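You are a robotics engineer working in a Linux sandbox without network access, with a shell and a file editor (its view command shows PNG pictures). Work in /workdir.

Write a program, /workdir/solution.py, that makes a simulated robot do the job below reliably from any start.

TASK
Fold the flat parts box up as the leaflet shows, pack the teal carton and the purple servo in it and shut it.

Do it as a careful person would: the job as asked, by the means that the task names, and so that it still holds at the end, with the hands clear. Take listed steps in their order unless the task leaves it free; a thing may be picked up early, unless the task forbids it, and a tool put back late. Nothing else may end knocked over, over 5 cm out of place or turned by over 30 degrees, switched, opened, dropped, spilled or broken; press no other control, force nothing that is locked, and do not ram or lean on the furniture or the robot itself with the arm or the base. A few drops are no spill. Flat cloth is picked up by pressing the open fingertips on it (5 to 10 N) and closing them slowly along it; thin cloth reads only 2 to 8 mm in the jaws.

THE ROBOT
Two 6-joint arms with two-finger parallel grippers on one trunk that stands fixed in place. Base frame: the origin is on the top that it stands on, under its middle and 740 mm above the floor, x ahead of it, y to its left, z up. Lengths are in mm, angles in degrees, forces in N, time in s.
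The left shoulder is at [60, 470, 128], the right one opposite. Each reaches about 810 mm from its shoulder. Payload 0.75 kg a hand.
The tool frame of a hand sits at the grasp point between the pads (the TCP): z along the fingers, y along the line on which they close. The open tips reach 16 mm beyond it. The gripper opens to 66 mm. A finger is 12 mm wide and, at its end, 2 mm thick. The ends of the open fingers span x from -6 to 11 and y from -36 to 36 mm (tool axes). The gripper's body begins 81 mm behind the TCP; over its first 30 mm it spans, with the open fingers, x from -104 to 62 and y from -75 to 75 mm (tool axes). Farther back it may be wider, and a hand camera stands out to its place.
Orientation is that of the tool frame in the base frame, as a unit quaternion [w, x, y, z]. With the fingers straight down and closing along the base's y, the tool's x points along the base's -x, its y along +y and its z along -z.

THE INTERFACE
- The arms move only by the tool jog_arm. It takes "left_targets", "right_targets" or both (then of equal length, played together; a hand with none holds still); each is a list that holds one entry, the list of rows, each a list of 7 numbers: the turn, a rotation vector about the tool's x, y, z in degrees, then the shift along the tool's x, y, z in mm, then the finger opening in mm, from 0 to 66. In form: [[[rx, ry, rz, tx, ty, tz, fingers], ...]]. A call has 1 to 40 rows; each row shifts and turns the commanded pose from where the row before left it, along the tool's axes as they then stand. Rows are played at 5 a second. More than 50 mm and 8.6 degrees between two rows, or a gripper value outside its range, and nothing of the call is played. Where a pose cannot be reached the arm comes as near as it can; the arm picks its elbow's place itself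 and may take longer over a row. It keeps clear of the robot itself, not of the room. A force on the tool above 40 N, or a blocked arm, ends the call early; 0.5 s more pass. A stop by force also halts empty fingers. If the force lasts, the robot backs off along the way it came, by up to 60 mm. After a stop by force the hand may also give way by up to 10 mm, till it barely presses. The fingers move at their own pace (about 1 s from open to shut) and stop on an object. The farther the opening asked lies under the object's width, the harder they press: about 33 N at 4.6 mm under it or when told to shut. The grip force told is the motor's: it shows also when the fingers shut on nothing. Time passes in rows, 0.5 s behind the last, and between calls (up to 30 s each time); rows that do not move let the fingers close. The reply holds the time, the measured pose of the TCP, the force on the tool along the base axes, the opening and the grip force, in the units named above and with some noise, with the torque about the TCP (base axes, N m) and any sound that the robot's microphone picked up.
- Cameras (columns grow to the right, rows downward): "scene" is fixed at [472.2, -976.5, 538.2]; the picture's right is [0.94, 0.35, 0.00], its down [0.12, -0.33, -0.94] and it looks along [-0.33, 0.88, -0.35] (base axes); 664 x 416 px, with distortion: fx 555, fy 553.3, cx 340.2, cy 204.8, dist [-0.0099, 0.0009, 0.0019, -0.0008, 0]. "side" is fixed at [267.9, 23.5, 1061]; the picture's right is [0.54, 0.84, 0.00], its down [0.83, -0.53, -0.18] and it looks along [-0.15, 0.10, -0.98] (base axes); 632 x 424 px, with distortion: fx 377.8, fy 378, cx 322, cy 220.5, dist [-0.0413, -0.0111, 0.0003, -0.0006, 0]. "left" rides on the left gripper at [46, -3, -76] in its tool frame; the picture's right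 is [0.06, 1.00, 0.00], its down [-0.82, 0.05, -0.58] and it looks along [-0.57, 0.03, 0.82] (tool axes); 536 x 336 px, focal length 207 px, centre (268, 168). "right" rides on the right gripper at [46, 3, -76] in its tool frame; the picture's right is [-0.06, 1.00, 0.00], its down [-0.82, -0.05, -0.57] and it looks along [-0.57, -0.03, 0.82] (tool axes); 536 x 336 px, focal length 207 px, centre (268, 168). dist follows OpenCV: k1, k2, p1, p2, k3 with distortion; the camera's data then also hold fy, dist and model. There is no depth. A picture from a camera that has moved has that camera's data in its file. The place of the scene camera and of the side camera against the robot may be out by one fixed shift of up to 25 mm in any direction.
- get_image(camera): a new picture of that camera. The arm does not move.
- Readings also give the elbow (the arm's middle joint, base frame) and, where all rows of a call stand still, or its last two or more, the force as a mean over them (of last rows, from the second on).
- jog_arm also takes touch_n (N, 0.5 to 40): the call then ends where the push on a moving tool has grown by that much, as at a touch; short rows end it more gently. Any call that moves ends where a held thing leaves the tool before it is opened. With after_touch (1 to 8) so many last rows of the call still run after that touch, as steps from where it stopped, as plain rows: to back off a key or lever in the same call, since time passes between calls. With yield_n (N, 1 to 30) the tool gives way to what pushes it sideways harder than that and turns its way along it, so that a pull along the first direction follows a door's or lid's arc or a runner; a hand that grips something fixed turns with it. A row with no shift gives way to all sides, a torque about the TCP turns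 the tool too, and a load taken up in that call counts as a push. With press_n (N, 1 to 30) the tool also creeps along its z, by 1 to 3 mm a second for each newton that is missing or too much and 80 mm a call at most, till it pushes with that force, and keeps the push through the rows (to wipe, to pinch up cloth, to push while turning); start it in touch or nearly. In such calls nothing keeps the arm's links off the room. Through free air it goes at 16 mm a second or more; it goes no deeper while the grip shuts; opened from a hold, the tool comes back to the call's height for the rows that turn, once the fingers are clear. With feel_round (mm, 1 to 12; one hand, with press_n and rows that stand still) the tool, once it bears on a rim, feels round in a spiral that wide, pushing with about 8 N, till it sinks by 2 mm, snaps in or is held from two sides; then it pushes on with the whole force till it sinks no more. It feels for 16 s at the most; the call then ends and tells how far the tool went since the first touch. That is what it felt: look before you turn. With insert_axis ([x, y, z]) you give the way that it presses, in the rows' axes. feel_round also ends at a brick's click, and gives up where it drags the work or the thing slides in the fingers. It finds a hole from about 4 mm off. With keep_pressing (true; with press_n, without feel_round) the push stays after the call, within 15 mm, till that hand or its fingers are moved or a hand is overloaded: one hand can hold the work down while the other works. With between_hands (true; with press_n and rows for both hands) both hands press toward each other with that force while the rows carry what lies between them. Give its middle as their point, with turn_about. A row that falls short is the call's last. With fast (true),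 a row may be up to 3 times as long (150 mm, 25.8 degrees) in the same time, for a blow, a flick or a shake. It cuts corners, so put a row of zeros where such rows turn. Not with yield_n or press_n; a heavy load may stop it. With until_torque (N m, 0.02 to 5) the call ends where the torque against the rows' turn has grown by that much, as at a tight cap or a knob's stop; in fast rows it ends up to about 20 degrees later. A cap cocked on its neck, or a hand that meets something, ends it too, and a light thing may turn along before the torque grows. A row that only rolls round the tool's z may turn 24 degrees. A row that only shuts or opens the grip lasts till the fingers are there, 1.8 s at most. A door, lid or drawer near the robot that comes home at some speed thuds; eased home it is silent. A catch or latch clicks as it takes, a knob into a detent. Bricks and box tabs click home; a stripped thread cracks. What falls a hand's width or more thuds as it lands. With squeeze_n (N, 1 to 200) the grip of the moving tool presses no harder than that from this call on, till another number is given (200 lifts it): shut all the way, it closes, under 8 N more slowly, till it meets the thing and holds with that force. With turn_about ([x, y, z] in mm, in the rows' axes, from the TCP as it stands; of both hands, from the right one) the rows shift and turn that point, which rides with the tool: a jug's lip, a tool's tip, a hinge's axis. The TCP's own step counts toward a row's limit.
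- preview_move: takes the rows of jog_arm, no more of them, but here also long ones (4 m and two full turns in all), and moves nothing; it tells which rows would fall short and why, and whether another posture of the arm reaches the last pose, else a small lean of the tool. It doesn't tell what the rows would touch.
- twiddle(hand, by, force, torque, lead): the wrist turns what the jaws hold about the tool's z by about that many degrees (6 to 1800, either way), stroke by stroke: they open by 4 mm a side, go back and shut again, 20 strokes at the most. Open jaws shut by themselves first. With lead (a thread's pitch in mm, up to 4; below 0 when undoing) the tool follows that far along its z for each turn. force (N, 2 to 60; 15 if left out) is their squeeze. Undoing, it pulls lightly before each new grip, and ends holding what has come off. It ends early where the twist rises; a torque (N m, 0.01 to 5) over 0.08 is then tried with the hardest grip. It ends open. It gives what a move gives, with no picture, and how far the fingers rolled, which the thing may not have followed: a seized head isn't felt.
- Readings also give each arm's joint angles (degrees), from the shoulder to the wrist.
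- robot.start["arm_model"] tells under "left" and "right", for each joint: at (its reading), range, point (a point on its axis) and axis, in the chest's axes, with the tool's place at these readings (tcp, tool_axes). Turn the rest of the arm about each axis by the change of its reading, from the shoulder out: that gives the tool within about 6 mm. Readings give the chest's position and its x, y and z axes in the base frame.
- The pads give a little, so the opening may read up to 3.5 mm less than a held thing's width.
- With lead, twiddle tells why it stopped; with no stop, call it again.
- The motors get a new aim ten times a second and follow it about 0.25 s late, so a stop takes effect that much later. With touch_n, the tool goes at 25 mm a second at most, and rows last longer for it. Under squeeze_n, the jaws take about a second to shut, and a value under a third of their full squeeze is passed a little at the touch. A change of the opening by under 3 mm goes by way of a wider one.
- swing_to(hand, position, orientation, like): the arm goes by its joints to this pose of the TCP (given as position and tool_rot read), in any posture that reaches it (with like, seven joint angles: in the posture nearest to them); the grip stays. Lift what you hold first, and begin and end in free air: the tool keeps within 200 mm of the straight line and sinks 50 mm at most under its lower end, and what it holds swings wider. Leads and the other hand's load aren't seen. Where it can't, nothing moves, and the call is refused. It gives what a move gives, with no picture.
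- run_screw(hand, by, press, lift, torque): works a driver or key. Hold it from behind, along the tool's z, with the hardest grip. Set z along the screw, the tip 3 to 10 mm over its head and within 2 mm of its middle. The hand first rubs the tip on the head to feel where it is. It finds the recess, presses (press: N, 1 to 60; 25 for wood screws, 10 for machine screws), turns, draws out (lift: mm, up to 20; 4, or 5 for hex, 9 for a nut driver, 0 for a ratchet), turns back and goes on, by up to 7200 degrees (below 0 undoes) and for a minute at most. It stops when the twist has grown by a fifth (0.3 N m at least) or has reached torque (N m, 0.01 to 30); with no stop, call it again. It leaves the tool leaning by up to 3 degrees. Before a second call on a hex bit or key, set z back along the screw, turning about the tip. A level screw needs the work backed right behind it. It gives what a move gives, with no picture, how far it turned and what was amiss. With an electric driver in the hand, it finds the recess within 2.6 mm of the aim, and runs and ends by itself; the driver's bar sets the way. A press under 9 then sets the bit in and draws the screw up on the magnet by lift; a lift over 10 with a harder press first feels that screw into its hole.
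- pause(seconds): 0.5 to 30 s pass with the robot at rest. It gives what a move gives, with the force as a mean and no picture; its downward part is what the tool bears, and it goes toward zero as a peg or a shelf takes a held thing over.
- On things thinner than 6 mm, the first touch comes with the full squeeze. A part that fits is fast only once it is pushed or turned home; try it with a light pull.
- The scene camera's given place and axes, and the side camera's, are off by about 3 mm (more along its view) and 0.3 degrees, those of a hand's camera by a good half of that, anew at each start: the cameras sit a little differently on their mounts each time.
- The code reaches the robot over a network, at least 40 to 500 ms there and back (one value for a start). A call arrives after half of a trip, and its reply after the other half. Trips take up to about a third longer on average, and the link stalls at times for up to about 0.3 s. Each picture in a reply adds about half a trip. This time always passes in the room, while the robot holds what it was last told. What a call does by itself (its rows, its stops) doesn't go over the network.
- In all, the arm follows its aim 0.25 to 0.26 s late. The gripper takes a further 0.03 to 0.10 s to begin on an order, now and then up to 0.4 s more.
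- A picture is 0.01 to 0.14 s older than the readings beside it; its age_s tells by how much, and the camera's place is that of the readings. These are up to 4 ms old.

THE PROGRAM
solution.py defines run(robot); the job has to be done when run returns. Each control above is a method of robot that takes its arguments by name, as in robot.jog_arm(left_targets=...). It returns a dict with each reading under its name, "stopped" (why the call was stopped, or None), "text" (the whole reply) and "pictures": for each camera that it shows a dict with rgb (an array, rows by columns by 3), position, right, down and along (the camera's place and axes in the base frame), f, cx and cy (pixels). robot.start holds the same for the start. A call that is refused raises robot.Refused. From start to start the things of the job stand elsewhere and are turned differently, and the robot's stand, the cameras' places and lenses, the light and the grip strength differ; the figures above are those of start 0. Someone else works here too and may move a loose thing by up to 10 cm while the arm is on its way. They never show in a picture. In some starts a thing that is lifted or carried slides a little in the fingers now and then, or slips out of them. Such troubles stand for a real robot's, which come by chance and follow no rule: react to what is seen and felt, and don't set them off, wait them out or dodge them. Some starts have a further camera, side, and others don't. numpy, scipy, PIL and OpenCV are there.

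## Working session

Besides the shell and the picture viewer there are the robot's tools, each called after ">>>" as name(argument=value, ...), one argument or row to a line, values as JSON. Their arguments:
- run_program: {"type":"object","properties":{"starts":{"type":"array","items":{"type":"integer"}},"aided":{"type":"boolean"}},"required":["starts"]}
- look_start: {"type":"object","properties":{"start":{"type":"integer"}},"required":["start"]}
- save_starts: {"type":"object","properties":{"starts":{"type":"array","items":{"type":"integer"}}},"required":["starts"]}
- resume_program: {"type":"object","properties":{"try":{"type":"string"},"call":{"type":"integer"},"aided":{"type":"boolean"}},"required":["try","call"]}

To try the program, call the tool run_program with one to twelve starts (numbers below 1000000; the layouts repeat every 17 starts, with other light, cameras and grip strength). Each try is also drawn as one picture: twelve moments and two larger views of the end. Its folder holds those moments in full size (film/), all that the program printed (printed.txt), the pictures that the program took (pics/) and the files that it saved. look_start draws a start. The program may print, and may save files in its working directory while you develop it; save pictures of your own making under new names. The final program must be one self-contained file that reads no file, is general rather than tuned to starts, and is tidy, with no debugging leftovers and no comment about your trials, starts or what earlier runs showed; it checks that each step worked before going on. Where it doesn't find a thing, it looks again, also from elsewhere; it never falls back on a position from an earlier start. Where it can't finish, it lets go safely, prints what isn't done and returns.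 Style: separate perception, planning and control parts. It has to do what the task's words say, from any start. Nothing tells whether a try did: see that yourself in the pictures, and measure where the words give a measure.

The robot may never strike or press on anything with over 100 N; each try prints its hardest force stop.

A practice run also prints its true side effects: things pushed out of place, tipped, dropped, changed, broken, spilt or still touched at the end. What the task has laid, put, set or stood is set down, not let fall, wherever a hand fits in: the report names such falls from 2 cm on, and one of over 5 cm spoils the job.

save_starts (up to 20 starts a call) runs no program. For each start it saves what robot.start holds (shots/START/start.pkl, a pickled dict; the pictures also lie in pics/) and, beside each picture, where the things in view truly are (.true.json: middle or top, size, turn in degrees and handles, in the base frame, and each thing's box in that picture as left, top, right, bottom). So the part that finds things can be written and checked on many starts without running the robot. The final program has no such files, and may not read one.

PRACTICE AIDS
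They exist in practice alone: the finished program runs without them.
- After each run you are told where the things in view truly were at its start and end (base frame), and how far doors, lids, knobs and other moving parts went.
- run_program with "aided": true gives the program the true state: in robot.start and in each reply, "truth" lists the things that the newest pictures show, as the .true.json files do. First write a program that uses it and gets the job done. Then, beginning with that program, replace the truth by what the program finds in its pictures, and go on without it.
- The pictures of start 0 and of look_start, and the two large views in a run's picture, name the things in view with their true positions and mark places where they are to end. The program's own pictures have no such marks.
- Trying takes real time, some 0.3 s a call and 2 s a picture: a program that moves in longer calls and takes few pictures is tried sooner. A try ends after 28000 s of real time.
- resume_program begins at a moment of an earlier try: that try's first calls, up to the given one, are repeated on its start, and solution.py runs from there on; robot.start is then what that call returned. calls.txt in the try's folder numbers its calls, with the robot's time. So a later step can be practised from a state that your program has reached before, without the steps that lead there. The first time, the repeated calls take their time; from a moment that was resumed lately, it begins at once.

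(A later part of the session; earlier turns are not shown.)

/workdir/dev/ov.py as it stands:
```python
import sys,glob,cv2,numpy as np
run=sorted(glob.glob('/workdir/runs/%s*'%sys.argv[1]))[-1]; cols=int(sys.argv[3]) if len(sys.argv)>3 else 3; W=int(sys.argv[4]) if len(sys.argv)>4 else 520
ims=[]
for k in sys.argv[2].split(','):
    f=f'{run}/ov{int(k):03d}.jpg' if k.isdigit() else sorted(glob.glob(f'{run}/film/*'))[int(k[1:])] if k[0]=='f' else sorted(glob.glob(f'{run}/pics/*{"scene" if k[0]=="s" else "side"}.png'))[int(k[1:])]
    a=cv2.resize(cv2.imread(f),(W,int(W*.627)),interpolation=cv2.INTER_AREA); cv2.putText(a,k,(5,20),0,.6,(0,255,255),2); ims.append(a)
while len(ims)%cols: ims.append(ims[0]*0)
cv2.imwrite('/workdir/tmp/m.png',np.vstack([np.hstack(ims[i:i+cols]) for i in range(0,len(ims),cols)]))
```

```bash
cd /workdir && grep -n "passed" runs/086_start117/log.txt | cut -c1-260; W=170 dev/C 086_start117 shut_lid | tail -42 | cut -c1-150; cat dev/hook.py
```

```text
13:   !28 stopped in row 3 (right hand): the force on the tool passed 
14:#28 press_towards932 N (-9 35 6) lag(0 0 0) F(0 -0 5) g66 q(76 -10 145 -12 43 -5) stopped in row 3 (right hand): the force on the tool passed its limit 
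50:   !172 stopped in row 3 (right hand): the force on the tool passed 
51:#172 keep_pressing912 N (1 50 3) lag(0 0 0) F(-0 1 2) g42 q(68 -8 144 -2 42 71) stopped in row 3 (right hand): the force on the tool passed its limit 
52:   !173 stopped in row 4 (right hand): the force on the tool passed 
53:#173 keep_pressing912 N (1 50 2) lag(0 0 0) F(-0 3 3) g40 q(68 -8 144 -3 42 71) stopped in row 4 (right hand): the force on the tool passed its limit 
189:   !553 stopped in row 10 (right hand): the force on the tool passed
192:   !557 stopped in row 13 (right hand): the force on the tool passed
213:   !595 stopped in row 4 (left hand): the force on the tool passed i
214:#595 fetch_tray1799 F (-2 -68 58) lag(0 0 0) F(0 -6 -1) g34 q(72 28 79 1 68 82) stopped in row 4 (left hand): the force on the tool passed its limit a
 L100l 28/64 (154 -116 183) T(179 -122 -175) top=83/99 inner=96/89 back=49/-4 lid=54/-31 flap=72/92 w-=93/-4
 L101l 33/100 (158 -118 185) T(179 -122 -175) top=83/97 inner=96/90 back~-3 lid=54/-30 flap=72/92 w-=93/-6
 >fetch_1801 t940 lid=54 flap=72 w-=93 (-1 -78 25) F(1 -7 3) g9/32 lean(0 -0) T(178 -118 2 -175 0)
 L102l 54/111 (178 -20 178) T(185 -26 178) e-+~94 top=84/98 inner=96/89 lid=54/-30 flap=72/92 w-=93/-6 w+=93/-3
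 choose [('(52 117)', '(-3 -30)')]
 C103l (179 -20 178) T(185 -26 178) back=-99/-3 lid=54/-30 w-=93/-3 w+=93/78
 L104l 27/61 (177 -20 177) T(185 -26 178) top=84/99 inner=96/88 lid=54/-28 flap=72/92 w-=93/-3[0] w+=93/9[0]
 >survey2015 t953 lid=54 flap=72 w-=93 w+=93 (-3 -43 215) F(4 -8 -2) g66/0 lean(0 -42) T(185 -26 2 178 0)
 L105l 48/143 (175 -20 177) T(185 -26 178) top=84/99 inner=96/89 lid=54/-28 flap=72/92 w-=93/-4 w+=93/-1
 holds left 22 (1 -4 23)
#625 hover1062 N (-3 328 77) lag(0 0 0) F(2 -1 6) g64 q(19 -47 156 25 62 8) right hand out of reach, approached as far as the arm can: row 9 (row 9: t
#626 hover1062 N (0 325 79) lag(0 0 0) F(1 0 4) g64 q(19 -47 156 26 63 10) right hand out of reach, approached as far as the arm can: row 9 (row 9: th
 SNAG the right hand could not get to its place
 L106l 41/134 (188 -58 176) T(182 -6 178) e-+~94 top=95/99 inner=84/89 lid=52/-28 flap=64/92 w-=93/-4 w+=93/-1
 L107l 38/133 (187 -152 182) T(182 -6 178) inner=84/89 lid=52/-28 flap=64/92 w-=93/-4 w+=93/-1
 L108l LOST 16/137 (187 -152 182) T(182 -6 178) e-+~96 inner=84/89 lid=52/-28 flap=64/92 w-=93/-4 w+=93/-1
 L109l LOST 20/118 (187 -152 182) T(182 -6 178) inner=84/89 lid=52/-28 flap=64/92 w-=93/-4 w+=93/-1
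 L110l 22/115 (186 -153 181) T(182 -6 178) front=90/99 top=95/101 lid=52/-28 flap=64/92 w-=93/-4 w+=93/-1
 L111l LOST 16/107 (186 -153 181) T(182 -6 178) front=90/99 top=95/101 lid=52/-28 flap=64/92 w-=93/-4 w+=93/-1
 choose [('(15 117)', '(-2 -28)'), ('(17 155)', '(12 46)'), ('(19 167)', '(57 19)')]
 C112l (181 -153 180) T(182 -6 178) back=-99/-2 lid=52/-28 w-=93/-3 w+=93/-2
 L113l LOST -9/62 (181 -153 180) T(182 -6 178) e+-~86 front=90/99 top=95/101 inner=84/89 back=33/-2 lid=49/-28 flap=69/92 w-=93/-3[-0] w+=93/-2[-0]
 L114l 16/63 (231 -182 184) T(182 -6 178) front=90/99 top=95/101 inner=84/89 back=37/-2 lid=49/-33 flap=69/92 w-=93/9[1] w+=93/0[2]
 L115l 19/55 (230 -182 184) T(182 -6 178) front~99 top=95/101 inner=84/89 back=37/-2 lid=49/-33 flap=69/92 w-=93/10[2] w+~-3
 >survey2015 t1004 back=37 lid=49 flap=69 w-=93 (-2 -35 220) F(4 -16 -4) g66/0 lean(-0 -42) T(182 -6 2 178 0)
 L116l LOST -0/93 (230 -182 184) T(182 -6 178) front=90/99 top=95/101 inner=84/89 back=39/-2 lid=56/-33 flap=72/92 w-=93/-2
 L117l LOST -2/61 (230 -182 184) T(182 -6 178) front=90/99 top=95/101 inner=84/89 back=43/-2 lid=58/-33 flap=72/92 w-=93/-2
 L118l 18/46 (221 -180 182) T(179 9 179) front=90/79 top=95/99 back=53/-2 lid=56/-33 flap=71/92 w-=93/-2
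#656 hover1062 F (-2 -80 125) lag(0 0 0) F(1 -11 0) g66 q(74 56 17 2 101 75) left hand out of reach, approached as far as the arm can: row 1 (row 1: t
 L119l LOST -4/113 (221 -180 182) T(179 9 179) front=90/79 top=95/99 back=42/-2 lid=55/-33 flap=81/92 w-=93/-2
 !659 stopped in row 1 (left hand): the held thing left the tool; 
#659 fetch_tray1798 F (1 -77 79) lag(0 0 0) F(5 -23 -4) g51 q(74 52 32 2 90 73) stopped in row 1 (left hand): the held thing left the tool; the comman
 >fetch_1801 t1021 back=-0 lid=86 flap=116 w-=93 (-1 -64 65) F(-3 8 28) g35/32 lean(1 -5) T(178 26 2 179 0)
 SNAG the fingers missed the front wall
 L120l 18/57 (193 -197 178) T(178 26 179) front=90/80 top=95/99 back=18/-3 lid=70/-35 flap=80/91 w-=93/-3
#667 fetch_tray1798 F (-13 -92 84) lag(0 0 0) F(2 -9 1) g35 q(76 61 15 1 101 73) left hand out of reach, approached as far as the arm can: row 2 (row 
 SNAG the left hand was held up on its way
#669 hover1062 F (-13 -91 86) lag(0 0 0) F(-1 2 3) g66 q(76 60 16 1 100 73) left hand out of reach, approached as far as the arm can: row 2 (row 2: th
#671 hover1062 F (2 -101 117) lag(0 0 0) F(2 -11 -0) g66 q(77 57 16 1 104 73) left hand out of reach, approached as far as the arm can: row 3 (row 3: 
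 SNAG the left hand could not get to its place
UNFINISHED the tray cannot be put straight: the left hand could not get to its place
 peek scene ('(168 37 2 179)', 0) lid=66 flap=72 w-=93 w+=93 back=25 top=95 inner=84 front=90
exec(open('/workdir/dev/lib.py').read())
import builtins,copy
_lf=open('log.txt','a')
def log(*a): builtins.print(*a,file=_lf,flush=True)
def ii(v): return '('+' '.join('%.0f'%a for a in v)+')'
class Counter:
    def __init__(s,r,n=0): s.r=r; s.n=n; s.last=None; s.Refused=r.Refused; s.start=r.start
    def __getattr__(s,k):
        f=getattr(s.r,k)
        def g(**kw):
            s.n+=1; s.last=f(**kw)
            if s.last.get('stopped'): log(f'   !{s.n}',s.last['stopped'][:60])
            for l in s.last['text'].split('\n'):
                if any(w in l.lower() for w in('sound','click','heard','thud')): log('   SOUND',l[:100])
            return s.last
        return g
G={'job':None,'k':0,'shot':None}
_move=Arms.move
def move(self,hand,poses,**kw):
    ok=_move(self,hand,poses,**kw); r=self.reading; j=G['job']
    fr=sys._getframe(1)
    while fr.f_code.co_name in("press","follow","travel","settle","carry"): fr=fr.f_back
    who=fr.f_code.co_name+str(fr.f_lineno)
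    extra=[l[:110] for l in r['text'].split('\n') if not l.startswith(('time','left_','right_','chest','left joints','right joints','stopped in','stops so far'))]
    quiet=G.get('quiet') or fr.f_code.co_name in('travel','settle','lift','hold')+G.get('mute',())
    if not quiet or not ok or extra:
        B=j.tracker.box(); lag=(tool_frame(r,hand).origin-self.aim[hand].origin)@B.axes
        log(f"#{self.robot.n} {who} {'N' if hand==j.near else 'F'} {ii(j.tip(hand))} lag{ii(lag)} F{ii(self.force(hand)@B.axes)} g{self.opening(hand):.0f}", '' if ok else 'q'+ii(np.array(r[hand+'_joint angles'])[[0,1,3,4,5,6]]),(r['stopped'] or '')[:70],*extra)
    if not ok:
        G['fails']=G.get('fails',0)+1
        if G['fails']>G.get('maxfails',1): raise RuntimeError('dev: too many failed moves')
    return ok
Arms.move=move
_shot=Arms.shot
def shot(self,hand):
    s=_shot(self,hand); G['k']+=1; r=self.robot.last; s.truth=r.get('truth'); s.k=G['k']
    pickle.dump(dict(cam=hand,pic=r['pictures'][hand],truth=s.truth,r={k:v for k,v in self.reading.items() if k not in('pictures','text')},prior=(self.tracker.state.copy(),self.tracker.covariance.copy()),votes=copy.deepcopy(self.tracker.votes),cov=list(self.tracker.covered),me=list(self.mount_errors[hand])),open(f"shot{G['k']:03d}.pkl",'wb'))
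    return s
Arms.shot=shot
_correct=Tracker.correct
def correct(self,s,*a,**k):
    before=self.state.copy(); opened=list(self.votes); ok=_correct(self,s,*a,**k); b,ang=truth_of(s.truth); st=self.state
    cv2.imwrite(f"ov{s.k:03d}.jpg",overlay(self,s))
    if G.get('cheat',0)>1 and b and norm(st[:2]-b['centre'][:2])>8: log('  CHEATPOS',ii(st[[0,1,5]])); self.state[:2]=b['centre'][:2]; self.state[self.ERROR[s.hand][:3]]=before[self.ERROR[s.hand][:3]]
    old=G.setdefault('ang',{}); txt=[]
    for n in NAMES[1:]:
        e=self.angle(n); t=ang.get(n)
        if t is None:
            if abs(e-old.get(n,0))>2.5: txt.append(f"{short(n)}~{e:.0f}"); old[n]=e
        elif abs(t-old.get(n,0))>2.5 or abs(t-e)>4 or n in opened:
            txt.append(f"{short(n)}={t:.0f}/{e:.0f}"+(f"[{self.margins.get(n,0):.0f}]" if n in opened else '')); old[n]=t
        if t is not None:
            G.setdefault('true',{})[n]=t
            if G.get('cheat') and n not in self.votes and abs(t-e)>G.get('tol',6): self.assume([18+NAMES.index(n)],t,2)
    if not(G.get('quiet') and ok and not txt): log(f"  L{s.k}{s.hand[0]} {'' if ok else 'LOST'} {self.quality[0]:.0f}/{self.quality[1]} {ii(st[[0,1,5]])}",('T'+ii([*b['centre'][:2],b['yaw']])+(f" tilt{b['tilt']}" if b['tilt'] else '')) if b else '',*txt)
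    return ok
Tracker.correct=correct
def peek(j,*cams):
    for c in cams:
        r=j.arms.robot.get_image(camera=c); b,ang=truth_of(r.get('truth'))
        log('  peek',c,b and (ii([*b['centre'],b['yaw']]),b['tilt']),*[f"{short(n)}={t:.0f}" for n,t in ang.items() if abs(t)>1])
def begin(robot,resume=None):
    if resume:
        d=pickle.load(open(glob.glob('/workdir/runs/'+resume[0]+'*')[0]+f'/state_{resume[1]}.pkl','rb'))
        c=Counter(robot,d['n']); r=c.pause(seconds=.5); j=Job(c,r); j.__dict__.update(d['job']); j.sightings={a:Sighting(*b) for a,b in j.sightings.items()}; j.tracker.covered=d.get('cov',[])
        j.tracker.state,j.tracker.covariance=d['T']; j.arms.asked=d['asked']; j.arms.mount_errors=d['me']; j.arms.pressing=d.get('pressing',{j.far:25})
        for h in HANDS:
            j.arms.aim[h]=Frame(*d['aim'][h]); off=j.arms.aim[h].relative(tool_frame(r,h))
            if norm(off.origin)>14 or norm(rotation_vector(off.axes))>4: log('reaim',h,ii(off.origin),ii(rotation_vector(off.axes))); j.arms.aim[h]=tool_frame(r,h)
    else:
        c=Counter(robot); j=Job(c,robot.start)
    G['job']=j; return j
def from_truth(j):
    b,_=truth_of(j.arms.robot.start['truth']); j.tracker.place_box(*b['centre'][:2],b['yaw'],4,2)
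    j.lane=np.sign(b['centre'][1]); j.near,j.far=HANDS if j.lane>0 else HANDS[::-1]
    g=j.arms.goal(j.far); j.arms.move(j.far,[Pose(Frame(g.axes,vec(220,-j.lane*260,220)))],free=True)
def stages(j,*names):
    for n in names:
        a=j.arms; log(f"== {n} call {a.robot.n} t{a.reading['time']:.0f}")
        pickle.dump(dict(sig=(a.reading['time'],list(a.reading['left_position'])+list(a.reading['right_position'])),n=a.robot.n,job={k:({a:tuple(b) for a,b in v.items()} if k=='sightings' else v) for k,v in j.__dict__.items() if k not in('arms','tracker')},T=(j.tracker.state,j.tracker.covariance),cov=j.tracker.covered,asked=a.asked,me=a.mount_errors,pressing=a.pressing,aim={h:tuple(a.aim[h]) for h in HANDS}),open(f'state_{n}.pkl','wb'))
        if n=='end': break
        try: getattr(j,n)()
        except Unfinished as e: log('UNFINISHED',e); break

_measure=Job.measure
def measure(self,hand,name,*a,**k):
    e=_measure(self,hand,name,*a,**k); t=G.get('true',{}).get(name)
    if G.get('cheat') and t is not None and abs(t-e)>6:
        log('  CHEAT',short(name),round(e),t); self.tracker.expect(name,t,2); e=t
    return e
Job.measure=measure

def true_angle(j,name,cam='scene'):
    r=j.arms.robot.get_image(camera=cam); return truth_of(r.get('truth'))[1].get(name)

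def dev(self,hand): now(self,hand)
Job.dev=dev

_pick=Job.pick_up_edge
def pick(self,*a,**k):
    r=_pick(self,*a,**k); log(f'  picked {r:.0f}'); return r
Job.pick_up_edge=pick

def resync(j):
    A={}; B=None
    for c in('scene','left','right'):
        b,ang=truth_of(j.arms.robot.get_image(camera=c).get('truth')); A.update(ang); B=b or B
    j.tracker.place_box(*B['centre'][:2],B['yaw'],3,1)
    for n,t in A.items(): j.tracker.assume([18+NAMES.index(n)],t,2)
    G['ang']=dict(A); G['nowang']=dict(A)
    log('  resync',ii([*B['centre'],B['yaw']]),*[f"{short(n)}={t:.0f}" for n,t in A.items() if abs(t)>1])
def now(j,cam='scene'):
    b,ang=truth_of(j.arms.robot.get_image(camera=cam).get('truth')); old=G.setdefault('nowang',{})
    log('  now',b and 'T'+ii([*b['centre'],b['yaw'],b['tilt']]),*[f"{short(n)}={t:.0f}" for n,t in ang.items() if abs(t-old.get(n,0))>1.5]); old.update(ang)
    return b,ang
def reaim(j):
    for h in HANDS: j.arms.aim[h]=tool_frame(j.arms.reading,h)
def ee(j,txt,hand=None,names=(('side',-1),('side',1),('ear',-1,-1),('ear',1,-1),'front','top','inner')):
    hand=hand or j.far; a=j.arms; B=j.tracker.box()
    b,ang=truth_of(a.robot.get_image(camera=hand).get('truth'))
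    log(txt,'t%.0f'%a.reading['time'],*[f"{short(n)}={ang[n]:.0f}" for n in names if n in ang],ii(j.tip(hand)),'F'+ii(a.force(hand)@B.axes),'g%.0f/%.0f'%(a.opening(hand),a.reading[hand+'_gripper_force']),'lean'+ii(np.degrees(np.arcsin(-(B.axes.T@a.tool(hand).axes[:,2])[:2]))),b and 'T'+ii([*b['centre'],b['yaw'],b['tilt']]))

def true_item(shot,item):
    return [ii([*t['centre'],t['yaw'],t['tilt']]) for t in (shot.truth or []) if t['name']==item.name]
def dev(self,hand):
    fr=sys._getframe(1); n=fr.f_code.co_name
    names=('back','lid','flap',('wing',-1),('wing',1)) if n in vars(Closing) else (('side',-1),('side',1),('ear',-1,-1),('ear',1,-1),'front','top','inner') if n!='fold_ear' else (('side',fr.f_locals['s']),fr.f_locals['name'])
    ee(self,'  >'+n[:6]+str(fr.f_lineno),hand,names if n not in('raise_front_wall','close_double_wall','tip_inner_wall','seat_tabs') or G.get('allnames') else names[4:])
Job.dev=dev
ALL=['survey','clear_work_place','fold_sides','fold_back_ears','fold_front_ears','fold_front','advance','tuck_inner_wall','tip_tray','raise_back_wall','fold_wings','pack','bend_flap','lower_lid','tuck_flap','shut_lid']
def span(a='survey',b='shut_lid'): return ALL[ALL.index(a):ALL.index(b)+1]+['end']
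def true_box():
    b,_=truth_of(G['job'].arms.robot.last.get('truth')); return b and 'T'+ii([*b['centre'][:2],b['yaw']])
def auto(robot):
    """resume from whichever saved state matches the moment"""
    best=None
    for f in glob.glob('/workdir/runs/*/state_*.pkl'):
        if int(f.split('/')[3][:3])<66: continue
        d=pickle.load(open(f,'rb'))
        if 'sig' in d: e=abs(d['sig'][0]-robot.start['time'])/20+norm(np.subtract(d['sig'][1],robot.start['left_position']+robot.start['right_position']))
        else: e=10+sum(norm(d['aim'][h][1]-robot.start[h+'_position']) for h in HANDS)
        if best is None or e<best[0]: best=(e,f)
    log('auto',best); p=best[1].split('/'); st=p[4][6:-4]
    return begin(robot,(p[3],st)),st

_choose=Tracker.choose
def choose(self,s,guesses,**kw):
    names=list(guesses[0])+list(self.votes); _choose(self,s,guesses,**kw); b,ang=truth_of(s.truth); cv2.imwrite(f"ov{s.k:03d}.jpg",overlay(self,s))
    log(f"  C{s.k}{s.hand[0]}",ii(self.state[[0,1,5]]),('T'+ii([*b['centre'][:2],b['yaw']])) if b else '',*[f"{short(n)}={ang.get(n,-99):.0f}/{self.angle(n):.0f}" for n in names])
Tracker.choose=choose
```

```bash
cd /workdir && python3 dev/ov.py 086_start117 66,69,70,72 2 536 && cat src/c_tracker.py
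```

```text
# ======================================================================================
# Perception
# ======================================================================================


CORNER = (8.0, 33.5)  # tool x and y of the fingertip corner that the hand camera sees


class Shot:
    """One picture of a hand camera, with the readings that belong to it."""

    def __init__(self, hand, picture, reading, mount_errors):
        self.hand = hand
        self.rgb = np.ascontiguousarray(picture["rgb"])
        self.focal, self.centre = picture["f"], vec(picture["cx"], picture["cy"])
        self.tool = tool_frame(reading, hand)
        axes = np.column_stack([picture[key] for key in ("right", "down", "along")])
        self.mount = self.tool.relative(Frame(axes, vec(*picture["position"])))
        error = self.mount_error(reading[hand + "_gripper_width"])
        if error is not None:
            mount_errors.append(error)
        if mount_errors:
            self.mount = Frame(self.mount.axes, self.mount.origin + np.median(mount_errors, 0))
        logs = np.log(self.rgb.astype(np.float32) + 8)
        self.free = self.clear_of_fingers(reading[hand + "_gripper_width"])
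        red, blue = self.rgb[..., 0].astype(float), self.rgb[..., 2]
        dark = (red < 75) & (red < 1.5 * blue + 10)
        robot = cv2.dilate(cv2.morphologyEx(dark.astype(np.uint8), cv2.MORPH_OPEN,
                                            np.ones((7, 7))), np.ones((3, 3)))
        warm = (red > 1.15 * blue + 5) & self.free
        # Channels: brightness, greyness, usable, card-coloured.
        self.layers = np.dstack([logs[..., 1], logs[..., 2] - logs[..., 1],
                                 self.free & (robot == 0), warm]).astype(np.float32)

    def project(self, points):
        """Pixels of points given in the camera's frame."""
        return points[..., :2] / np.maximum(points[..., 2:], 1.0) * self.focal + self.centre

    def mount_error(self, opening):
        """How far the camera sits from its given place, told by the open fingers' corners."""
        if opening < OPEN - 1.5:
            return None
        rows, sums = [], []
        for side in (-1, 1):
            corner = vec(CORNER[0], side * CORNER[1], TIP)
            left, top = np.rint(self.project(self.mount.inside(corner))).astype(int) - 18
            patch = cv2.resize(self.rgb[top:top + 36, left:left + 36, 0], None, fx=4, fy=4)
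            finger, ground = np.percentile(patch, [10, 70])
            if np.percentile(patch[:12], 5) < 0.75 * ground or ground < 2 * finger:
                return None
            down, across = np.nonzero(patch < (finger + ground) / 2)
            apex = np.argmin(down + 0.7 * side * across)
            pixel = vec(left + (across[apex] + 0.5) / 4, top + (down[apex] + 0.5) / 4)
            ray = self.mount.axes @ unit([*((pixel - self.centre) / self.focal), 1])
            rows.append(np.eye(3) - np.outer(ray, ray))
            sums.append(rows[-1] @ (corner - self.mount.origin))
        error = np.linalg.lstsq(np.vstack(rows), np.concatenate(sums), rcond=None)[0]
        fits = norm(np.vstack(rows) @ error - np.concatenate(sums)) < 1.0
        return error if fits and norm(error) < 9 else None

    def clear_of_fingers(self, opening):
        mask = np.ones(self.rgb.shape[:2], np.uint8)
        outline = [(8, -1, 17), (8, 5, 17), (17, 32, -35), (17, 150, -35), (-20, 150, -68),
                   (-20, -1, -68), (-8, -1, 17)]
        for side in (-1, 1):
            corners = np.array(outline, float) + [0, opening / 2, 0]
            pixels = self.project(self.mount.inside(corners * [1, side, 1]))
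            cv2.fillPoly(mask, [np.rint(pixels).astype(np.int32)], 0)
        return mask > 0

    def sample(self, image, pixels):
        grid = np.clip(pixels - 0.5, -99, 999).astype(np.float32).reshape(len(pixels), -1, 2)
        values = cv2.remap(image, grid, None, cv2.INTER_LINEAR)
        return values.reshape(pixels.shape[:-1] + image.shape[2:])

    def line_maps(self, slack):
        """For eight directions: how near each pixel lies to a line on something card-coloured."""
        light = cv2.GaussianBlur(self.layers[..., 0], (0, 0), 1.0)
        dx, dy = (cv2.Sobel(light, -1, *order, scale=1 / 8) for order in ((1, 0), (0, 1)))
        dxx, dxy, dyy = (cv2.Sobel(light, -1, *order, scale=1 / 4) for order in ((2, 0), (1, 1), (0, 2)))
        valid = cv2.erode(self.layers[..., 2], np.ones((5, 5))) * cv2.dilate(self.layers[..., 3], np.ones((5, 5)))
        maps = []
        for direction in np.arange(8) * 22.5:
            a, b = -sin(direction), cos(direction)
            stroke = np.zeros((13, 13), np.float32)
            for t in np.arange(-6, 6.1, 0.25):
                stroke[round(6 - t * a), round(6 + t * b)] += 1 / 49
            thin = cv2.filter2D(a * a * dxx + 2 * a * b * dxy + b * b * dyy, -1, stroke)
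            step = np.abs(cv2.filter2D(a * dx + b * dy, -1, stroke))
            maps.append(np.tanh(np.maximum(thin / 0.025, step / 0.06)) * valid)
        maps = (maps - np.median(maps, 0)).astype(np.float32)
        disc = cv2.getStructuringElement(cv2.MORPH_ELLIPSE, (2 * slack + 1,) * 2)
        maps = np.array([cv2.GaussianBlur(cv2.dilate(each, disc), (0, 0), slack * 0.6) for each in maps])
        return np.pad((maps - 0.2) * self.layers[..., 2], ((0, 0), (1, 1), (1, 1)))


Match = namedtuple("Match", "pieces points pixels normals scale offsets strength usable")
Fit = namedtuple("Fit", "score count state covariance")


class Tracker:
    """Kalman filter over the box's pose, its fold angles and each hand's pose error.

    It is corrected by matching the model's creases and cut edges to a picture.
    """

    BOX = np.arange(6)  # x, y, z, pitch, roll, yaw
    ERROR = {"left": np.arange(6, 12), "right": np.arange(12, 18)}
    FOLDS = 18
    HAND_ERROR = vec(8, 8, 5, 2.6, 2.8, 3.8)

    def __init__(self):
        self.state = np.zeros(self.FOLDS + len(NAMES))
        spread = [0.05] * 6 + [*self.HAND_ERROR] * 2 + [0.05] * len(NAMES)
        self.covariance = np.diag(np.square(spread))
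        self.votes = {}  # for each doubted fold: the angles in question and their points
        self.margins = {}  # dev
        self.covered = []  # panels that lie out of sight inside the box
        self.agreement = 0.0  # between the model and the last picture, as a score for each piece
        self.random = np.random.default_rng(0)

    # ---- what is believed

    def box(self, state=None):
        x, y, z, pitch, roll, yaw = (self.state if state is None else state)[self.BOX]
        return Frame(turn(yaw * Z) @ turn([pitch, roll, 0]), vec(x, y, z))

    def angle(self, name):
        return self.state[self.FOLDS + NAMES.index(name)]

    def panel(self, name):
        """The frame that maps flat-blank coordinates of a panel into the box frame."""
        return panel_frames(self.state[self.FOLDS:])[name]

    def true_tool(self, hand, read, state=None):
        error = (self.state if state is None else state)[self.ERROR[hand]]
        return Frame(turn(error[3:]) @ read.axes, read.origin + error[:3])

    def read_tool(self, hand, true):
        error = self.state[self.ERROR[hand]]
        return Frame(turn(error[3:]).T @ true.axes, true.origin - error[:3])

    def camera(self, shot, state=None):
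        return self.true_tool(shot.hand, shot.tool, state).carry(shot.mount)

    # ---- what the robot's own actions change

    def assume(self, index, value, spread):
        self.state[index] = value
        self.covariance[index, :] = self.covariance[:, index] = 0
        self.covariance[index, index] = np.square(spread)

    def expect(self, name, angle, spread):
        self.assume([self.FOLDS + NAMES.index(name)], angle, spread)
        self.votes.pop(name, None)

    def doubt(self, name, low, high, likely):
        """A fold has been worked on: its angle is open until the pictures agree on one."""
        angles = np.arange(low, high + 0.1, 1.5)
        self.expect(name, likely, 0.05)
        self.votes[name] = (angles, -np.abs(angles - likely) / 60)

    @contextmanager
    def ignoring(self, name):
        """Leave a panel, and what hangs on it, out of the matching for a while."""
        self.covered.append(name)
        try:
            yield
        finally:
            self.covered.remove(name)

    def place_box(self, x, y, yaw, spread, yaw_spread):
        self.assume([0, 1, 5], (x, y, yaw), (spread, spread, yaw_spread))

    def loosen(self, index, spread):
        self.covariance[index, index] += np.square(spread)

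    def loosen_box(self, spread, yaw_spread):
        self.loosen([0, 1, 5], (spread, spread, yaw_spread))

    def loosen_folds(self, spread):
        folded = self.FOLDS + np.flatnonzero(np.abs(self.state[self.FOLDS:]) > 10)
        self.loosen(folded, spread)

    def loosen_hand(self, hand, shift, turned):
        """A hand's error wanders about zero as the hand moves."""
        index, usual = self.ERROR[hand], self.HAND_ERROR
        change = np.repeat([2 + 0.008 * shift + 0.02 * turned, 0.5 + 0.012 * turned], 3)
        kept = np.sqrt(1 - np.minimum(change / usual, 0.9) ** 2)
        self.state[index] *= kept
        self.covariance[index, :] *= kept[:, None]
        self.covariance[:, index] *= kept
        self.loosen(index, usual * np.sqrt(1 - kept ** 2))

    # ---- matching

    def lines(self, shot, state, pieces):
        """The chosen edge pieces in the box frame, and the camera there."""
        frames = panel_frames(state[self.FOLDS:])
        camera = self.box(state).relative(self.camera(shot, state))
        panel = EDGES.panel[pieces]
        axes = np.array([frame.axes for frame in frames.values()])[panel]
        origins = np.array([frame.origin for frame in frames.values()])[panel]
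        middle, span, outward = (np.einsum("nij,nj->ni", axes, column[pieces])
                                 for column in EDGES[:3])
        middle += origins
        sight, face = camera.origin - middle, axes[:, :, 2]
        on_face = EDGES.crease[pieces] | ((sight * outward).sum(1) < 0)
        middle += face * (np.sign((sight * face).sum(1)) * on_face * BOARD / 2)[:, None]
        return middle, span, outward, camera, frames

    def match(self, shot, state, pieces, reach):
        """How much the picture looks like each piece, at offsets across it (in pixels)."""
        middle, span, outward, camera, frames = self.lines(shot, state, pieces)
        pixels = shot.project(camera.inside(middle))
        along = shot.project(camera.inside(middle + span / 2)) - shot.project(
            camera.inside(middle - span / 2))
        length = np.linalg.norm(along, axis=1)
        normals = along[:, ::-1] * [1, -1] / (length[:, None] + 1e-9)
        gain = ((shot.project(camera.inside(middle + outward)) - pixels) * normals).sum(1)
        normals *= np.where(gain < 0, -1, 1)[:, None]
        depth = camera.inside(middle)[:, 2]
        size = vec(*shot.rgb.shape[1::-1])
        keep = (depth > 30) & (length > 2) & (np.abs(pixels - size / 2) < size / 2 + reach).all(1)
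        keep[keep] = ~hidden_by_panels(middle[keep], camera.origin, frames)
        if not keep.any():
            return None
        pieces, pixels, normals, along = pieces[keep], pixels[keep], normals[keep], along[keep]
        scale = shot.focal / depth[keep]

        offsets = np.arange(-reach - 7, reach + 7.1, 0.5)
        taps = np.linspace(-0.45, 0.45, 7)
        values = shot.sample(shot.layers, pixels[:, None, None]
                             + normals[:, None, None] * offsets[:, None, None]
                             + along[:, None, None] * taps[:, None])
        usable = minimum_filter1d(values[..., 2].min(2), 11, axis=1) > 0.5
        light, grey, _, warm = np.moveaxis(values.mean(2), -1, 0)

        def derivative(profile, width, order):
            centred = profile - profile.mean(1, keepdims=True)
            return gaussian_filter1d(centred, 2 * width, 1, order, truncate=5) * (2 * width) ** order

        thin, wide = derivative(light, 1.1, 2), derivative(light, 2.2, 2)
        step = np.abs(derivative(light, 1.2, 1))
        close = (scale > 1.2)[:, None]
        groove = np.where(close, wide, derivative(light, 1.4, 2)) - 0.35 * step
        lying = ((middle[keep, 2] < 5) & (np.abs(outward[keep, 2]) < 0.2))[:, None]
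        folded = (np.abs(state[self.FOLDS + EDGES.panel[pieces]]) > 20)[:, None]
        crease = np.where(folded, np.maximum(groove / 0.025, step / 0.05), groove / 0.012)
        flat_cut = np.maximum(-derivative(grey, 1.2, 1) / 0.015, (thin - 0.35 * step) / 0.04)
        raised_cut = np.maximum(np.where(close, wide, thin) / 0.06, step / 0.09)
        strength = np.where(EDGES.crease[pieces, None], crease,
                            np.where(lying, flat_cut, raised_cut))
        on_card = np.maximum(np.roll(warm, 8, 1), np.roll(warm, -8, 1)) > 0.5
        strength = np.tanh(strength).clip(0) * on_card * usable
        return Match(pieces, middle[keep], pixels, normals, scale, offsets, strength, usable)

    def jacobian(self, shot, state, found):
        """By how many pixels each piece moves across itself with each entry of the state."""
        box, camera = self.box(state), self.camera(shot, state)
        points = box(found.points)
        local = camera.inside(points)
        slope = np.column_stack([found.normals, -(found.normals * local[:, :2]).sum(1) / local[:, 2]])
        slope = slope * found.scale[:, None] @ camera.axes.T

        def turning(pivot):
            return np.radians(np.cross(points - pivot, slope))

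        jacobian = np.zeros((len(points), len(state)))
        jacobian[:, self.BOX] = np.column_stack([slope, turning(box.origin) @ box.axes])
        wrist = self.true_tool(shot.hand, shot.tool, state).origin
        jacobian[:, self.ERROR[shot.hand]] = -np.column_stack([slope, turning(wrist)])
        frames = panel_frames(state[self.FOLDS:])
        for index, (name, panel) in enumerate(PANELS.items()):
            frame = box.carry(frames[name])
            rate = turning(frame(panel.outward * panel.hinge + Z * BOARD / 2)) @ frame.axes @ np.cross(panel.outward, Z)
            jacobian[:, self.FOLDS + index] = rate * np.isin(EDGES.panel[found.pieces], family(name))
        return jacobian.clip(-40, 40)

    def search(self, shot, prior, covariance, pieces):
        """Cross-entropy search over the poses and the less certain folds, coarse to fine."""
        folds = self.FOLDS + np.flatnonzero(np.diag(covariance)[self.FOLDS:] > 4.5)
        index = np.r_[self.BOX, self.ERROR[shot.hand], folds]
        covariance = covariance[np.ix_(index, index)]
        information, state = np.linalg.inv(covariance), prior.copy()
        for reach, share in ((32, 1.5), (20, 0.4), (10, 0.08), (5, 0.01)):
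            found = self.match(shot, state, pieces, reach)
            if found is None:
                break
            jacobian = self.jacobian(shot, state, found)[:, index]
            expected = np.median(np.sqrt(((jacobian @ covariance) * jacobian).sum(1) * share))
            mean, spread = np.zeros(len(index)), covariance * share
            rows = np.arange(len(jacobian))
            evidence = found.strength - 0.15 * found.usable
            for k in range(7):
                width = max(0.5, min(expected / 3, reach / 7) * 0.75 ** k)
                smooth = gaussian_filter1d(evidence, 2 * width, 1) * np.sqrt(width + 0.5)
                trials = mean + self.random.standard_normal((1200, len(index))) @ np.linalg.cholesky(spread).T
                trials[0] = mean
                columns = np.rint((trials @ jacobian.T - found.offsets[0]) * 2).astype(int)
                away = trials + (state - prior)[index]
                scores = smooth[rows, columns.clip(0, len(found.offsets) - 1)].sum(1)
                scores -= 0.25 * ((away @ information) * away).sum(1)
                best = trials[np.argsort(-scores)[:60]]
                mean, spread = best.mean(0), np.cov(best.T) * 1.3 + covariance * 1e-5
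            state[index] += mean
        return state

    def sweep(self, shot, centre, reach, yaws, count):
        """Slide the whole model over the table; the best few places as (x, y, yaw)."""
        middle, span, _, eye, frames = self.lines(shot, self.state, self.settled_pieces())
        seen = np.flatnonzero(~hidden_by_panels(middle, eye.origin, frames))[::2]
        ends = np.stack([middle[seen] - span[seen] / 2, middle[seen] + span[seen] / 2])
        camera, maps = self.camera(shot), shot.line_maps(4)
        offsets = np.arange(-reach, reach + 1, 7.0)
        places = np.array([(x, y, 0) for x in offsets for y in offsets]) + centre
        origins = camera.inside(places).astype(np.float32)[:, None, None]
        scores = []
        for yaw in yaws:
            local = origins + (ends @ turn(yaw * Z).T @ camera.axes).astype(np.float32)
            a, b = np.moveaxis(shot.project(local), 1, 0)
            way = np.rint(np.arctan2(*(b - a).T[::-1]).T * 8 / np.pi).astype(int) % 8
            column, row = np.moveaxis(((a + b) / 2 + 1).clip(0, vec(*maps.shape[:0:-1]) - 1).astype(int), -1, 0)
            scores.append((maps[way, row, column] * (local[:, 0, :, 2] > 30)).sum(1))
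        scores, best = np.array(scores), []
        for _ in range(count):
            turned, place = np.unravel_index(scores.argmax(), scores.shape)
            best.append((*places[place, :2], yaws[turned]))
            close = np.linalg.norm(places - places[place], axis=1) < 22
            scores[np.outer(np.abs(yaws - yaws[turned]) < 13, close)] = -np.inf
        return best

    @staticmethod
    def peaks(found, slack=0.0):
        """For each piece: the offset and strength of its best match nearby, and if it shows."""
        tolerance = (1.0 + 1.2 * found.scale + slack)[:, None]
        weighted = found.strength * np.exp(-0.5 * (found.offsets / tolerance) ** 2)
        columns = weighted.argmax(1)
        return found.offsets[columns], weighted.max(1), found.usable[:, len(found.offsets) // 2]

    def evidence(self, shot, state, pieces, known=None):
        """Points for the pieces that show and against those that should. Pieces that fall
        on a line which the `known` ones already explain count for nothing."""
        found = self.match(shot, state, pieces, 4)
        if found is None:
            return 0.0, 0
        _, strength, shows = self.peaks(found)
        if known is not None:
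            gap = found.pixels[:, None] - known.pixels
            shows = shows & ~((np.abs((gap * known.normals).sum(2)) < 2 + known.scale)
                              & (np.linalg.norm(gap, axis=2) < 9 * known.scale)
                              & (np.abs(found.normals @ known.normals.T) > 0.95)).any(1)
        return float((strength - 0.42)[shows].sum()), int(shows.sum())

    def pieces_of(self, names):
        """Which pieces move when these panels turn."""
        moving = np.zeros(len(EDGES.panel), bool)
        for name in names:
            members = family(name)
            moving |= np.isin(EDGES.panel, members) & ~(EDGES.crease & (EDGES.panel == members[0]))
        return moving

    def settled_pieces(self):
        """The pieces whose place in the box is known."""
        return np.flatnonzero(~self.pieces_of([*self.votes, *self.covered]))

    def fold_evidence(self, shot, name, angles):
        """How well a panel's edges match the picture at each of these fold angles."""
        open_children = [other for other in self.votes if NAMES.index(other) in family(name)[1:]]
        pieces = np.flatnonzero(self.pieces_of([name]) & ~self.pieces_of(open_children))
        known = self.match(shot, self.state, self.settled_pieces(), 4)
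        trial, scores = self.state.copy(), []
        for angle in angles:
            trial[self.FOLDS + NAMES.index(name)] = angle
            scores.append(self.evidence(shot, trial, pieces, known)[0])
        return np.array(scores)

    def vote(self, shot):
        """Add a picture's say on the doubted folds, and close those that it makes clear."""
        for name in [name for name in NAMES if name in self.votes]:
            angles, votes = self.votes[name]
            votes += self.fold_evidence(shot, name, angles)
            best = angles[np.argmax(gaussian_filter1d(votes, 1.0))]
            self.state[self.FOLDS + NAMES.index(name)] = best
            rival = votes[np.abs(angles - best) > 10].max(initial=0.0)
            self.margins[name] = votes.max() - max(rival, 0.0)  # dev
            if votes.max() > rival + 4:
                self.expect(name, best, 2)

    def refine(self, shot, prior, covariance, state, pieces):
        """Iterated Kalman correction from the pieces that match."""
        narrowed = covariance
        for slack in (2.0, 1.0, 0.0):
            found = self.match(shot, state, pieces, 6)
            if found is None:
                break
            offsets, strength, _ = self.peaks(found, slack)
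            good = strength > 0.35
            if good.sum() < 6:
                break
            jacobian = self.jacobian(shot, state, found)[good]
            noise = np.diag(((0.8 + 1.2 * found.scale[good]) / strength[good]) ** 2)
            cross = covariance @ jacobian.T
            gain = np.linalg.solve(jacobian @ cross + noise, cross.T).T
            state = prior + gain @ (offsets[good] + jacobian @ (state - prior))
            narrowed = covariance - gain @ cross.T
        return state, (narrowed + narrowed.T) / 2

    def fit(self, shot, spread, place=None):
        """The best explanation of a picture, with the box this much less certain, or at
        another place. The filter stays as it is."""
        prior, covariance, index = self.state.copy(), self.covariance.copy(), [0, 1, 5]
        if place is not None:
            prior[index], covariance[index, :], covariance[:, index] = place, 0, 0
        covariance[index, index] += np.square([spread, spread, spread / 4])
        pieces = self.settled_pieces()
        state = self.search(shot, prior, covariance, pieces)
        state, covariance = self.refine(shot, prior, covariance, state, pieces)
        return Fit(*self.evidence(shot, state, pieces), state, covariance)

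    def fit_anywhere(self, shot, centre, reach, yaws, count=3):
        fits = [self.fit(shot, 6, place) for place in self.sweep(shot, centre, reach, yaws, count)]
        return max(fits, key=lambda fit: fit.score)

    def adopt(self, shot, fit):
        self.state, self.covariance = fit.state, fit.covariance
        self.vote(shot)

    def choose(self, shot, guesses, enough=1.0):
        """Adopt the guess, a dict of fold angles and their spreads, that fits a picture best.
        The first guess is taken at once if its score for each piece is enough."""
        state, covariance, fits = self.state, self.covariance, []
        for guess in guesses:
            self.state, self.covariance = state.copy(), covariance.copy()
            for name, (angle, spread) in guess.items():
                self.expect(name, angle, spread)
            fits.append(max((self.fit(shot, spread) for spread in (1, 6)), key=lambda fit: fit.score))
            if fits[0].score > enough * fits[0].count:
                break
        log('   choose', [(ii(fit[:2]), ii([fit.state[18 + NAMES.index(n)] for n in guess])) for fit in sorted(fits, key=lambda f: .2 * f.count - f.score)[:3]])
        self.adopt(shot, max(fits, key=lambda fit: fit.score - 0.2 * fit.count))

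    def correct(self, shot, loose):
        """Take in a picture; tells whether the box was recognised in it. A loose box is
        also sought farther off, in case it has been moved."""
        best = self.fit(shot, 1)
        for spread in (6, 16):
            if best.count < 20 or best.score < 0.36 * best.count:
                other = self.fit(shot, spread)
                best = other if other.score > best.score + 2 else best
        if loose and (best.count < 60 or best.score < 0.36 * best.count):
            other = self.fit_anywhere(shot, self.box().origin, 112, self.state[5] + np.arange(-24, 25, 4))
            if other.score > max(15, 1.15 * best.score + 4, 0.25 * other.count):
                best = other
        self.quality = best[:2]  # dev
        self.agreement = best.score / max(best.count, 1)
        if best.count < 15 or best.score < 0.17 * best.count:
            return False
        self.adopt(shot, best)
        return True
```

View /workdir/tmp/m.png

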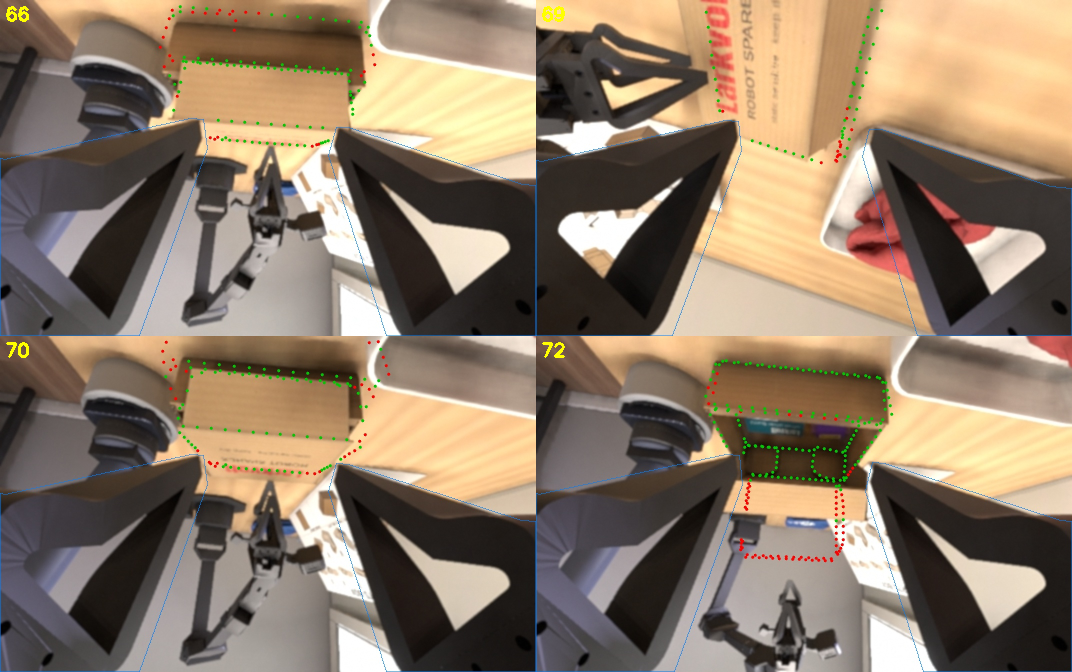

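```bash
cd /workdir && python3 dev/ov.py 086_start113 78,79,98,117 2 536; grep -B1 "C79l\|C98l\|C117l" runs/086_start113/log.txt | cut -c1-170; cat tmp/wv.py; cat src/d_items.py | tail -22; for r in runs/08[2-6]*; do [ -f $r/log.txt ] && grep -B2 ">lid_st" $r/log.txt | grep -v "^--" | sed 's/  */ /g' | paste - - - | awk -v r=$(basename $r) '{print r, $0}' | sed "s/choose \[('(\([-0-9 ]*\))'.*\]\t/\1/; s/>lid_st.*//; s/_start/ /" | cut -c1-110; done
```

```text
   choose [('(60 140)', '(90 68 13)'), ('(54 119)', '(89 54 65)'), ('(54 119)', '(88 56 65)')]
  C79l (176 -6 178) T(180 -2 178) back=90/90 lid=53/68 flap=61/13
--
   choose [('(71 174)', '(87 40 71)'), ('(66 164)', '(87 52 31)'), ('(65 162)', '(86 54 24)')]
  C98l (176 -9 176) T(175 37 176) back=65/87 lid=56/40 flap=70/71
--
   choose [('(74 181)', '(88 52 67)'), ('(73 180)', '(90 50 67)'), ('(69 187)', '(88 51 31)')]
  C117l (163 1 184) T(170 8 -175) back=82/88 lid=57/52 flap=69/67
exec(open('/workdir/dev/lib.py').read())
log=print
def ii(v): return '('+' '.join('%.0f'%a for a in v)+')'
def load(run,k):
    d=pickle.load(open(glob.glob(f'/workdir/runs/{run}*')[0]+f'/shot{k:03d}.pkl','rb'))
    T=Tracker(); T.state,T.covariance=[a.copy() for a in d['prior']]; T.votes=d['votes']; T.covered=d['cov']
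    s=Shot(d['cam'],d['pic'],d['r'],list(d['me'])); s.truth=d['truth']
    return T,s
if __name__=='__main__':
  for run,k in (('079',22),('079',24),('079',23),('079',12),('073_start75',68),('073_start75',70),('073_start82',57),('073_start82',59),('079',5),('079',9)):
    T,s=load(run,k); b,ang=truth_of(s.truth)
    for w in(-1,1): T.doubt(('wing',w),30,115,90)
    keep={w:T.votes['wing',w][1] for w in(-1,1)}; A=T.votes['wing',1][0]
    T.correct(s,True)
    print(run,k,ii(T.quality),[(ang.get(('wing',w)),round(T.angle(('wing',w))),round(T.margins['wing',w],1)) for w in(-1,1)])
    for w in(-1,1): print('    ',ii(keep[w][20:54:2]))
  print('    ',ii(A[20:54:2]))
        for size in (8, 4, 2, 1):
            for _ in range(12):
                trials = [guess + size * way * vec(1, 1, 1.5) for way in np.r_[np.eye(3), -np.eye(3)]]
                scores = [match(*trial)[0] for trial in trials]
                if max(scores) <= best:
                    break
                best, guess = max(scores), trials[int(np.argmax(scores))]
        return best, guess

    sightings = []
    _, _, stats, centres = cv2.connectedComponentsWithStats(cv2.dilate(own, np.ones((7, 7))))
    for label in 1 + np.argsort(-stats[1:, cv2.CC_STAT_AREA])[:4]:
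        ray = camera.axes @ vec(*((centres[label] - shot.centre) / shot.focal), 1)
        place = camera.origin + ray * (level + item.height - camera.origin[2]) / min(ray[2], -0.05)
        if norm((place - near)[:2]) > within:
            continue
        starts = [vec(*place[:2], yaw) for yaw in range(0, 180 if item is CARTON else 360, 30)]
        x, y, yaw = max(map(climb, starts), key=lambda result: result[0])[1]
        score, area = match(x, y, yaw)
        if score > 0.25 * area and stats[label, cv2.CC_STAT_AREA] > 0.2 * area:
            sightings.append(Sighting(vec(x, y, level), yaw, score / area))
    return max(sightings, key=lambda sighting: sighting.quality, default=None)
085 102  32 76 C81r (170 3 -5) T(169 7 -6) back=88/89 lid=64/62 flap=66/66	 
085 102  54 109 C83r (170 0 -5) T(168 -3 -6) back=88/89 lid=87/86 flap=92/92	 
085 102  60 115 C84r (168 -4 -6) T(168 -3 -6) back=88/88 lid=92/90 flap=88/88	 
085 110  78 153 C77l (173 -3 181) T(167 3 -178) back=76/87 lid=53/42 flap=59/59	 
085 110  64 152 C85l (175 17 182) T(173 27 -179) back=81/90 lid=56/48 flap=68/78	 
085 110  46 114 C87l (176 17 183) T(174 21 -179) back=88/89 lid=87/86 flap=91/92	 
085 110  51 121 C88l (178 16 183) T(174 21 -179) back=88/90 lid=93/91 flap=87/88	 
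085 113  55 137 C76l (171 6 180) T(175 9 180) back=86/88 lid=60/57 flap=64/71	 
085 113  55 120 C78l (178 7 178) T(179 12 176) back=84/90 lid=61/57 flap=54/45	 
085 113  46 138 C80l (197 -8 176) T(186 10 170) back=88/89 lid=88/90 flap=91/88	 
085 113  29 116 C81l (207 7 174) T(185 11 170) back=-99/89 lid=94/92 flap=85/88	 
085 116  43 108 C61r (182 -0 5) T(187 -6 5) back=85/89 lid=60/55 flap=61/65	 
085 116  37 96 C63r (184 -1 5) T(191 -5 8) back=87/90 lid=85/85 flap=92/94	 
085 116  52 111 C64r (186 0 6) T(192 -4 8) back=88/89 lid=92/92 flap=88/88	 
085 94  52 127 C74l (171 -22 180) T(169 -15 177) back=84/89 lid=63/56 flap=64/75	 
085 94  52 142 C76l (161 -47 181) T(168 -16 178) back=87/89 lid=86/82 flap=92/96	 
085 94  43 117 C77l (161 -43 180) T(169 -18 178) back=88/88 lid=93/91 flap=87/88	 
086 109  55 116 C89l (171 -16 178) T(171 -10 177) back=90/89 lid=60/62 flap=76/77	 
086 109  36 86 C91l (168 -6 176) T(165 4 175) back=85/88 lid=61/59 flap=80/79	 
086 109  72 146 C93l (167 -12 175) T(167 -8 174) back=88/89 lid=87/86 flap=92/92	 
086 109  61 130 C94l (168 -14 175) T(166 -8 174) back=88/89 lid=91/90 flap=88/88	 
086 112  58 127 C88l (188 16 173) T(187 19 171) back=84/89 lid=61/55 flap=64/65	 
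086 112  57 113 C90l (188 13 171) T(187 17 171) back=87/89 lid=85/84 flap=93/92	 
086 112  66 136 C91l (189 12 171) T(187 18 171) back=88/90 lid=91/89 flap=88/92	 
086 113  60 140 C79l (176 -6 178) T(180 -2 178) back=90/90 lid=53/68 flap=61/13	 
086 113  71 174 C98l (176 -9 176) T(175 37 176) back=65/87 lid=56/40 flap=70/71	 
086 113  74 181 C117l (163 1 184) T(170 8 -175) back=82/88 lid=57/52 flap=69/67	 
086 113  60 142 C121l (159 -3 184) T(160 1 -178) back=85/89 lid=66/62 flap=34/37	 
086 113  65 153 C140l (179 -10 177) T(187 33 177) back=70/88 lid=48/47 flap=76/13	 
086 113  67 164 C146l (185 -0 178) T(188 43 175) back=70/87 lid=51/40 flap=76/78	 
086 114  61 159 C72l (152 -6 180) T(144 -1 179) back=87/88 lid=58/57 flap=71/72	 
086 114  45 118 C74l (151 -1 179) T(145 6 180) back=87/89 lid=85/82 flap=93/94	 
086 114  51 131 C75l (150 0 180) T(145 6 180) back=88/90 lid=93/89 flap=87/92	 
086 117  38 116 C66l (168 0 186) T(166 -9 -173) back=91/88 lid=74/75 flap=70/87	 
086 117  34 109 C70l (166 16 185) T(164 -7 -174) back=90/86 lid=83/78 flap=58/90	 
086 118  59 125 C68l (153 -9 180) T(144 -5 178) back=85/87 lid=66/62 flap=64/73	 
086 118  46 129 C70l (148 -21 179) T(151 9 175) back=88/87 lid=88/87 flap=91/88	 
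086 118  38 121 C71l (149 -15 180) T(150 10 176) back=88/88 lid=94/92 flap=86/88	 
086 119  57 136 C84r (157 -1 2) T(150 -8 1) back=83/89 lid=61/55 flap=72/75	 
086 119  49 129 C86r (153 12 -1) T(147 -7 1) back=87/89 lid=86/83 flap=92/95	 
086 119  39 118 C87r (161 13 -1) T(147 -7 1) back=88/88 lid=92/91 flap=88/88	 
086 120  63 139 C91l (168 5 178) T(170 4 178) back=89/87 lid=59/61 flap=70/76	 
086 120  45 109 C93l (170 4 178) T(171 9 177) back=84/89 lid=64/60 flap=75/76	 
086 120  60 139 C95l (170 4 177) T(170 7 177) back=87/88 lid=84/83 flap=93/92	 
086 120  64 148 C96l (170 4 178) T(170 7 177) back=88/91 lid=91/87 flap=88/95	 
```

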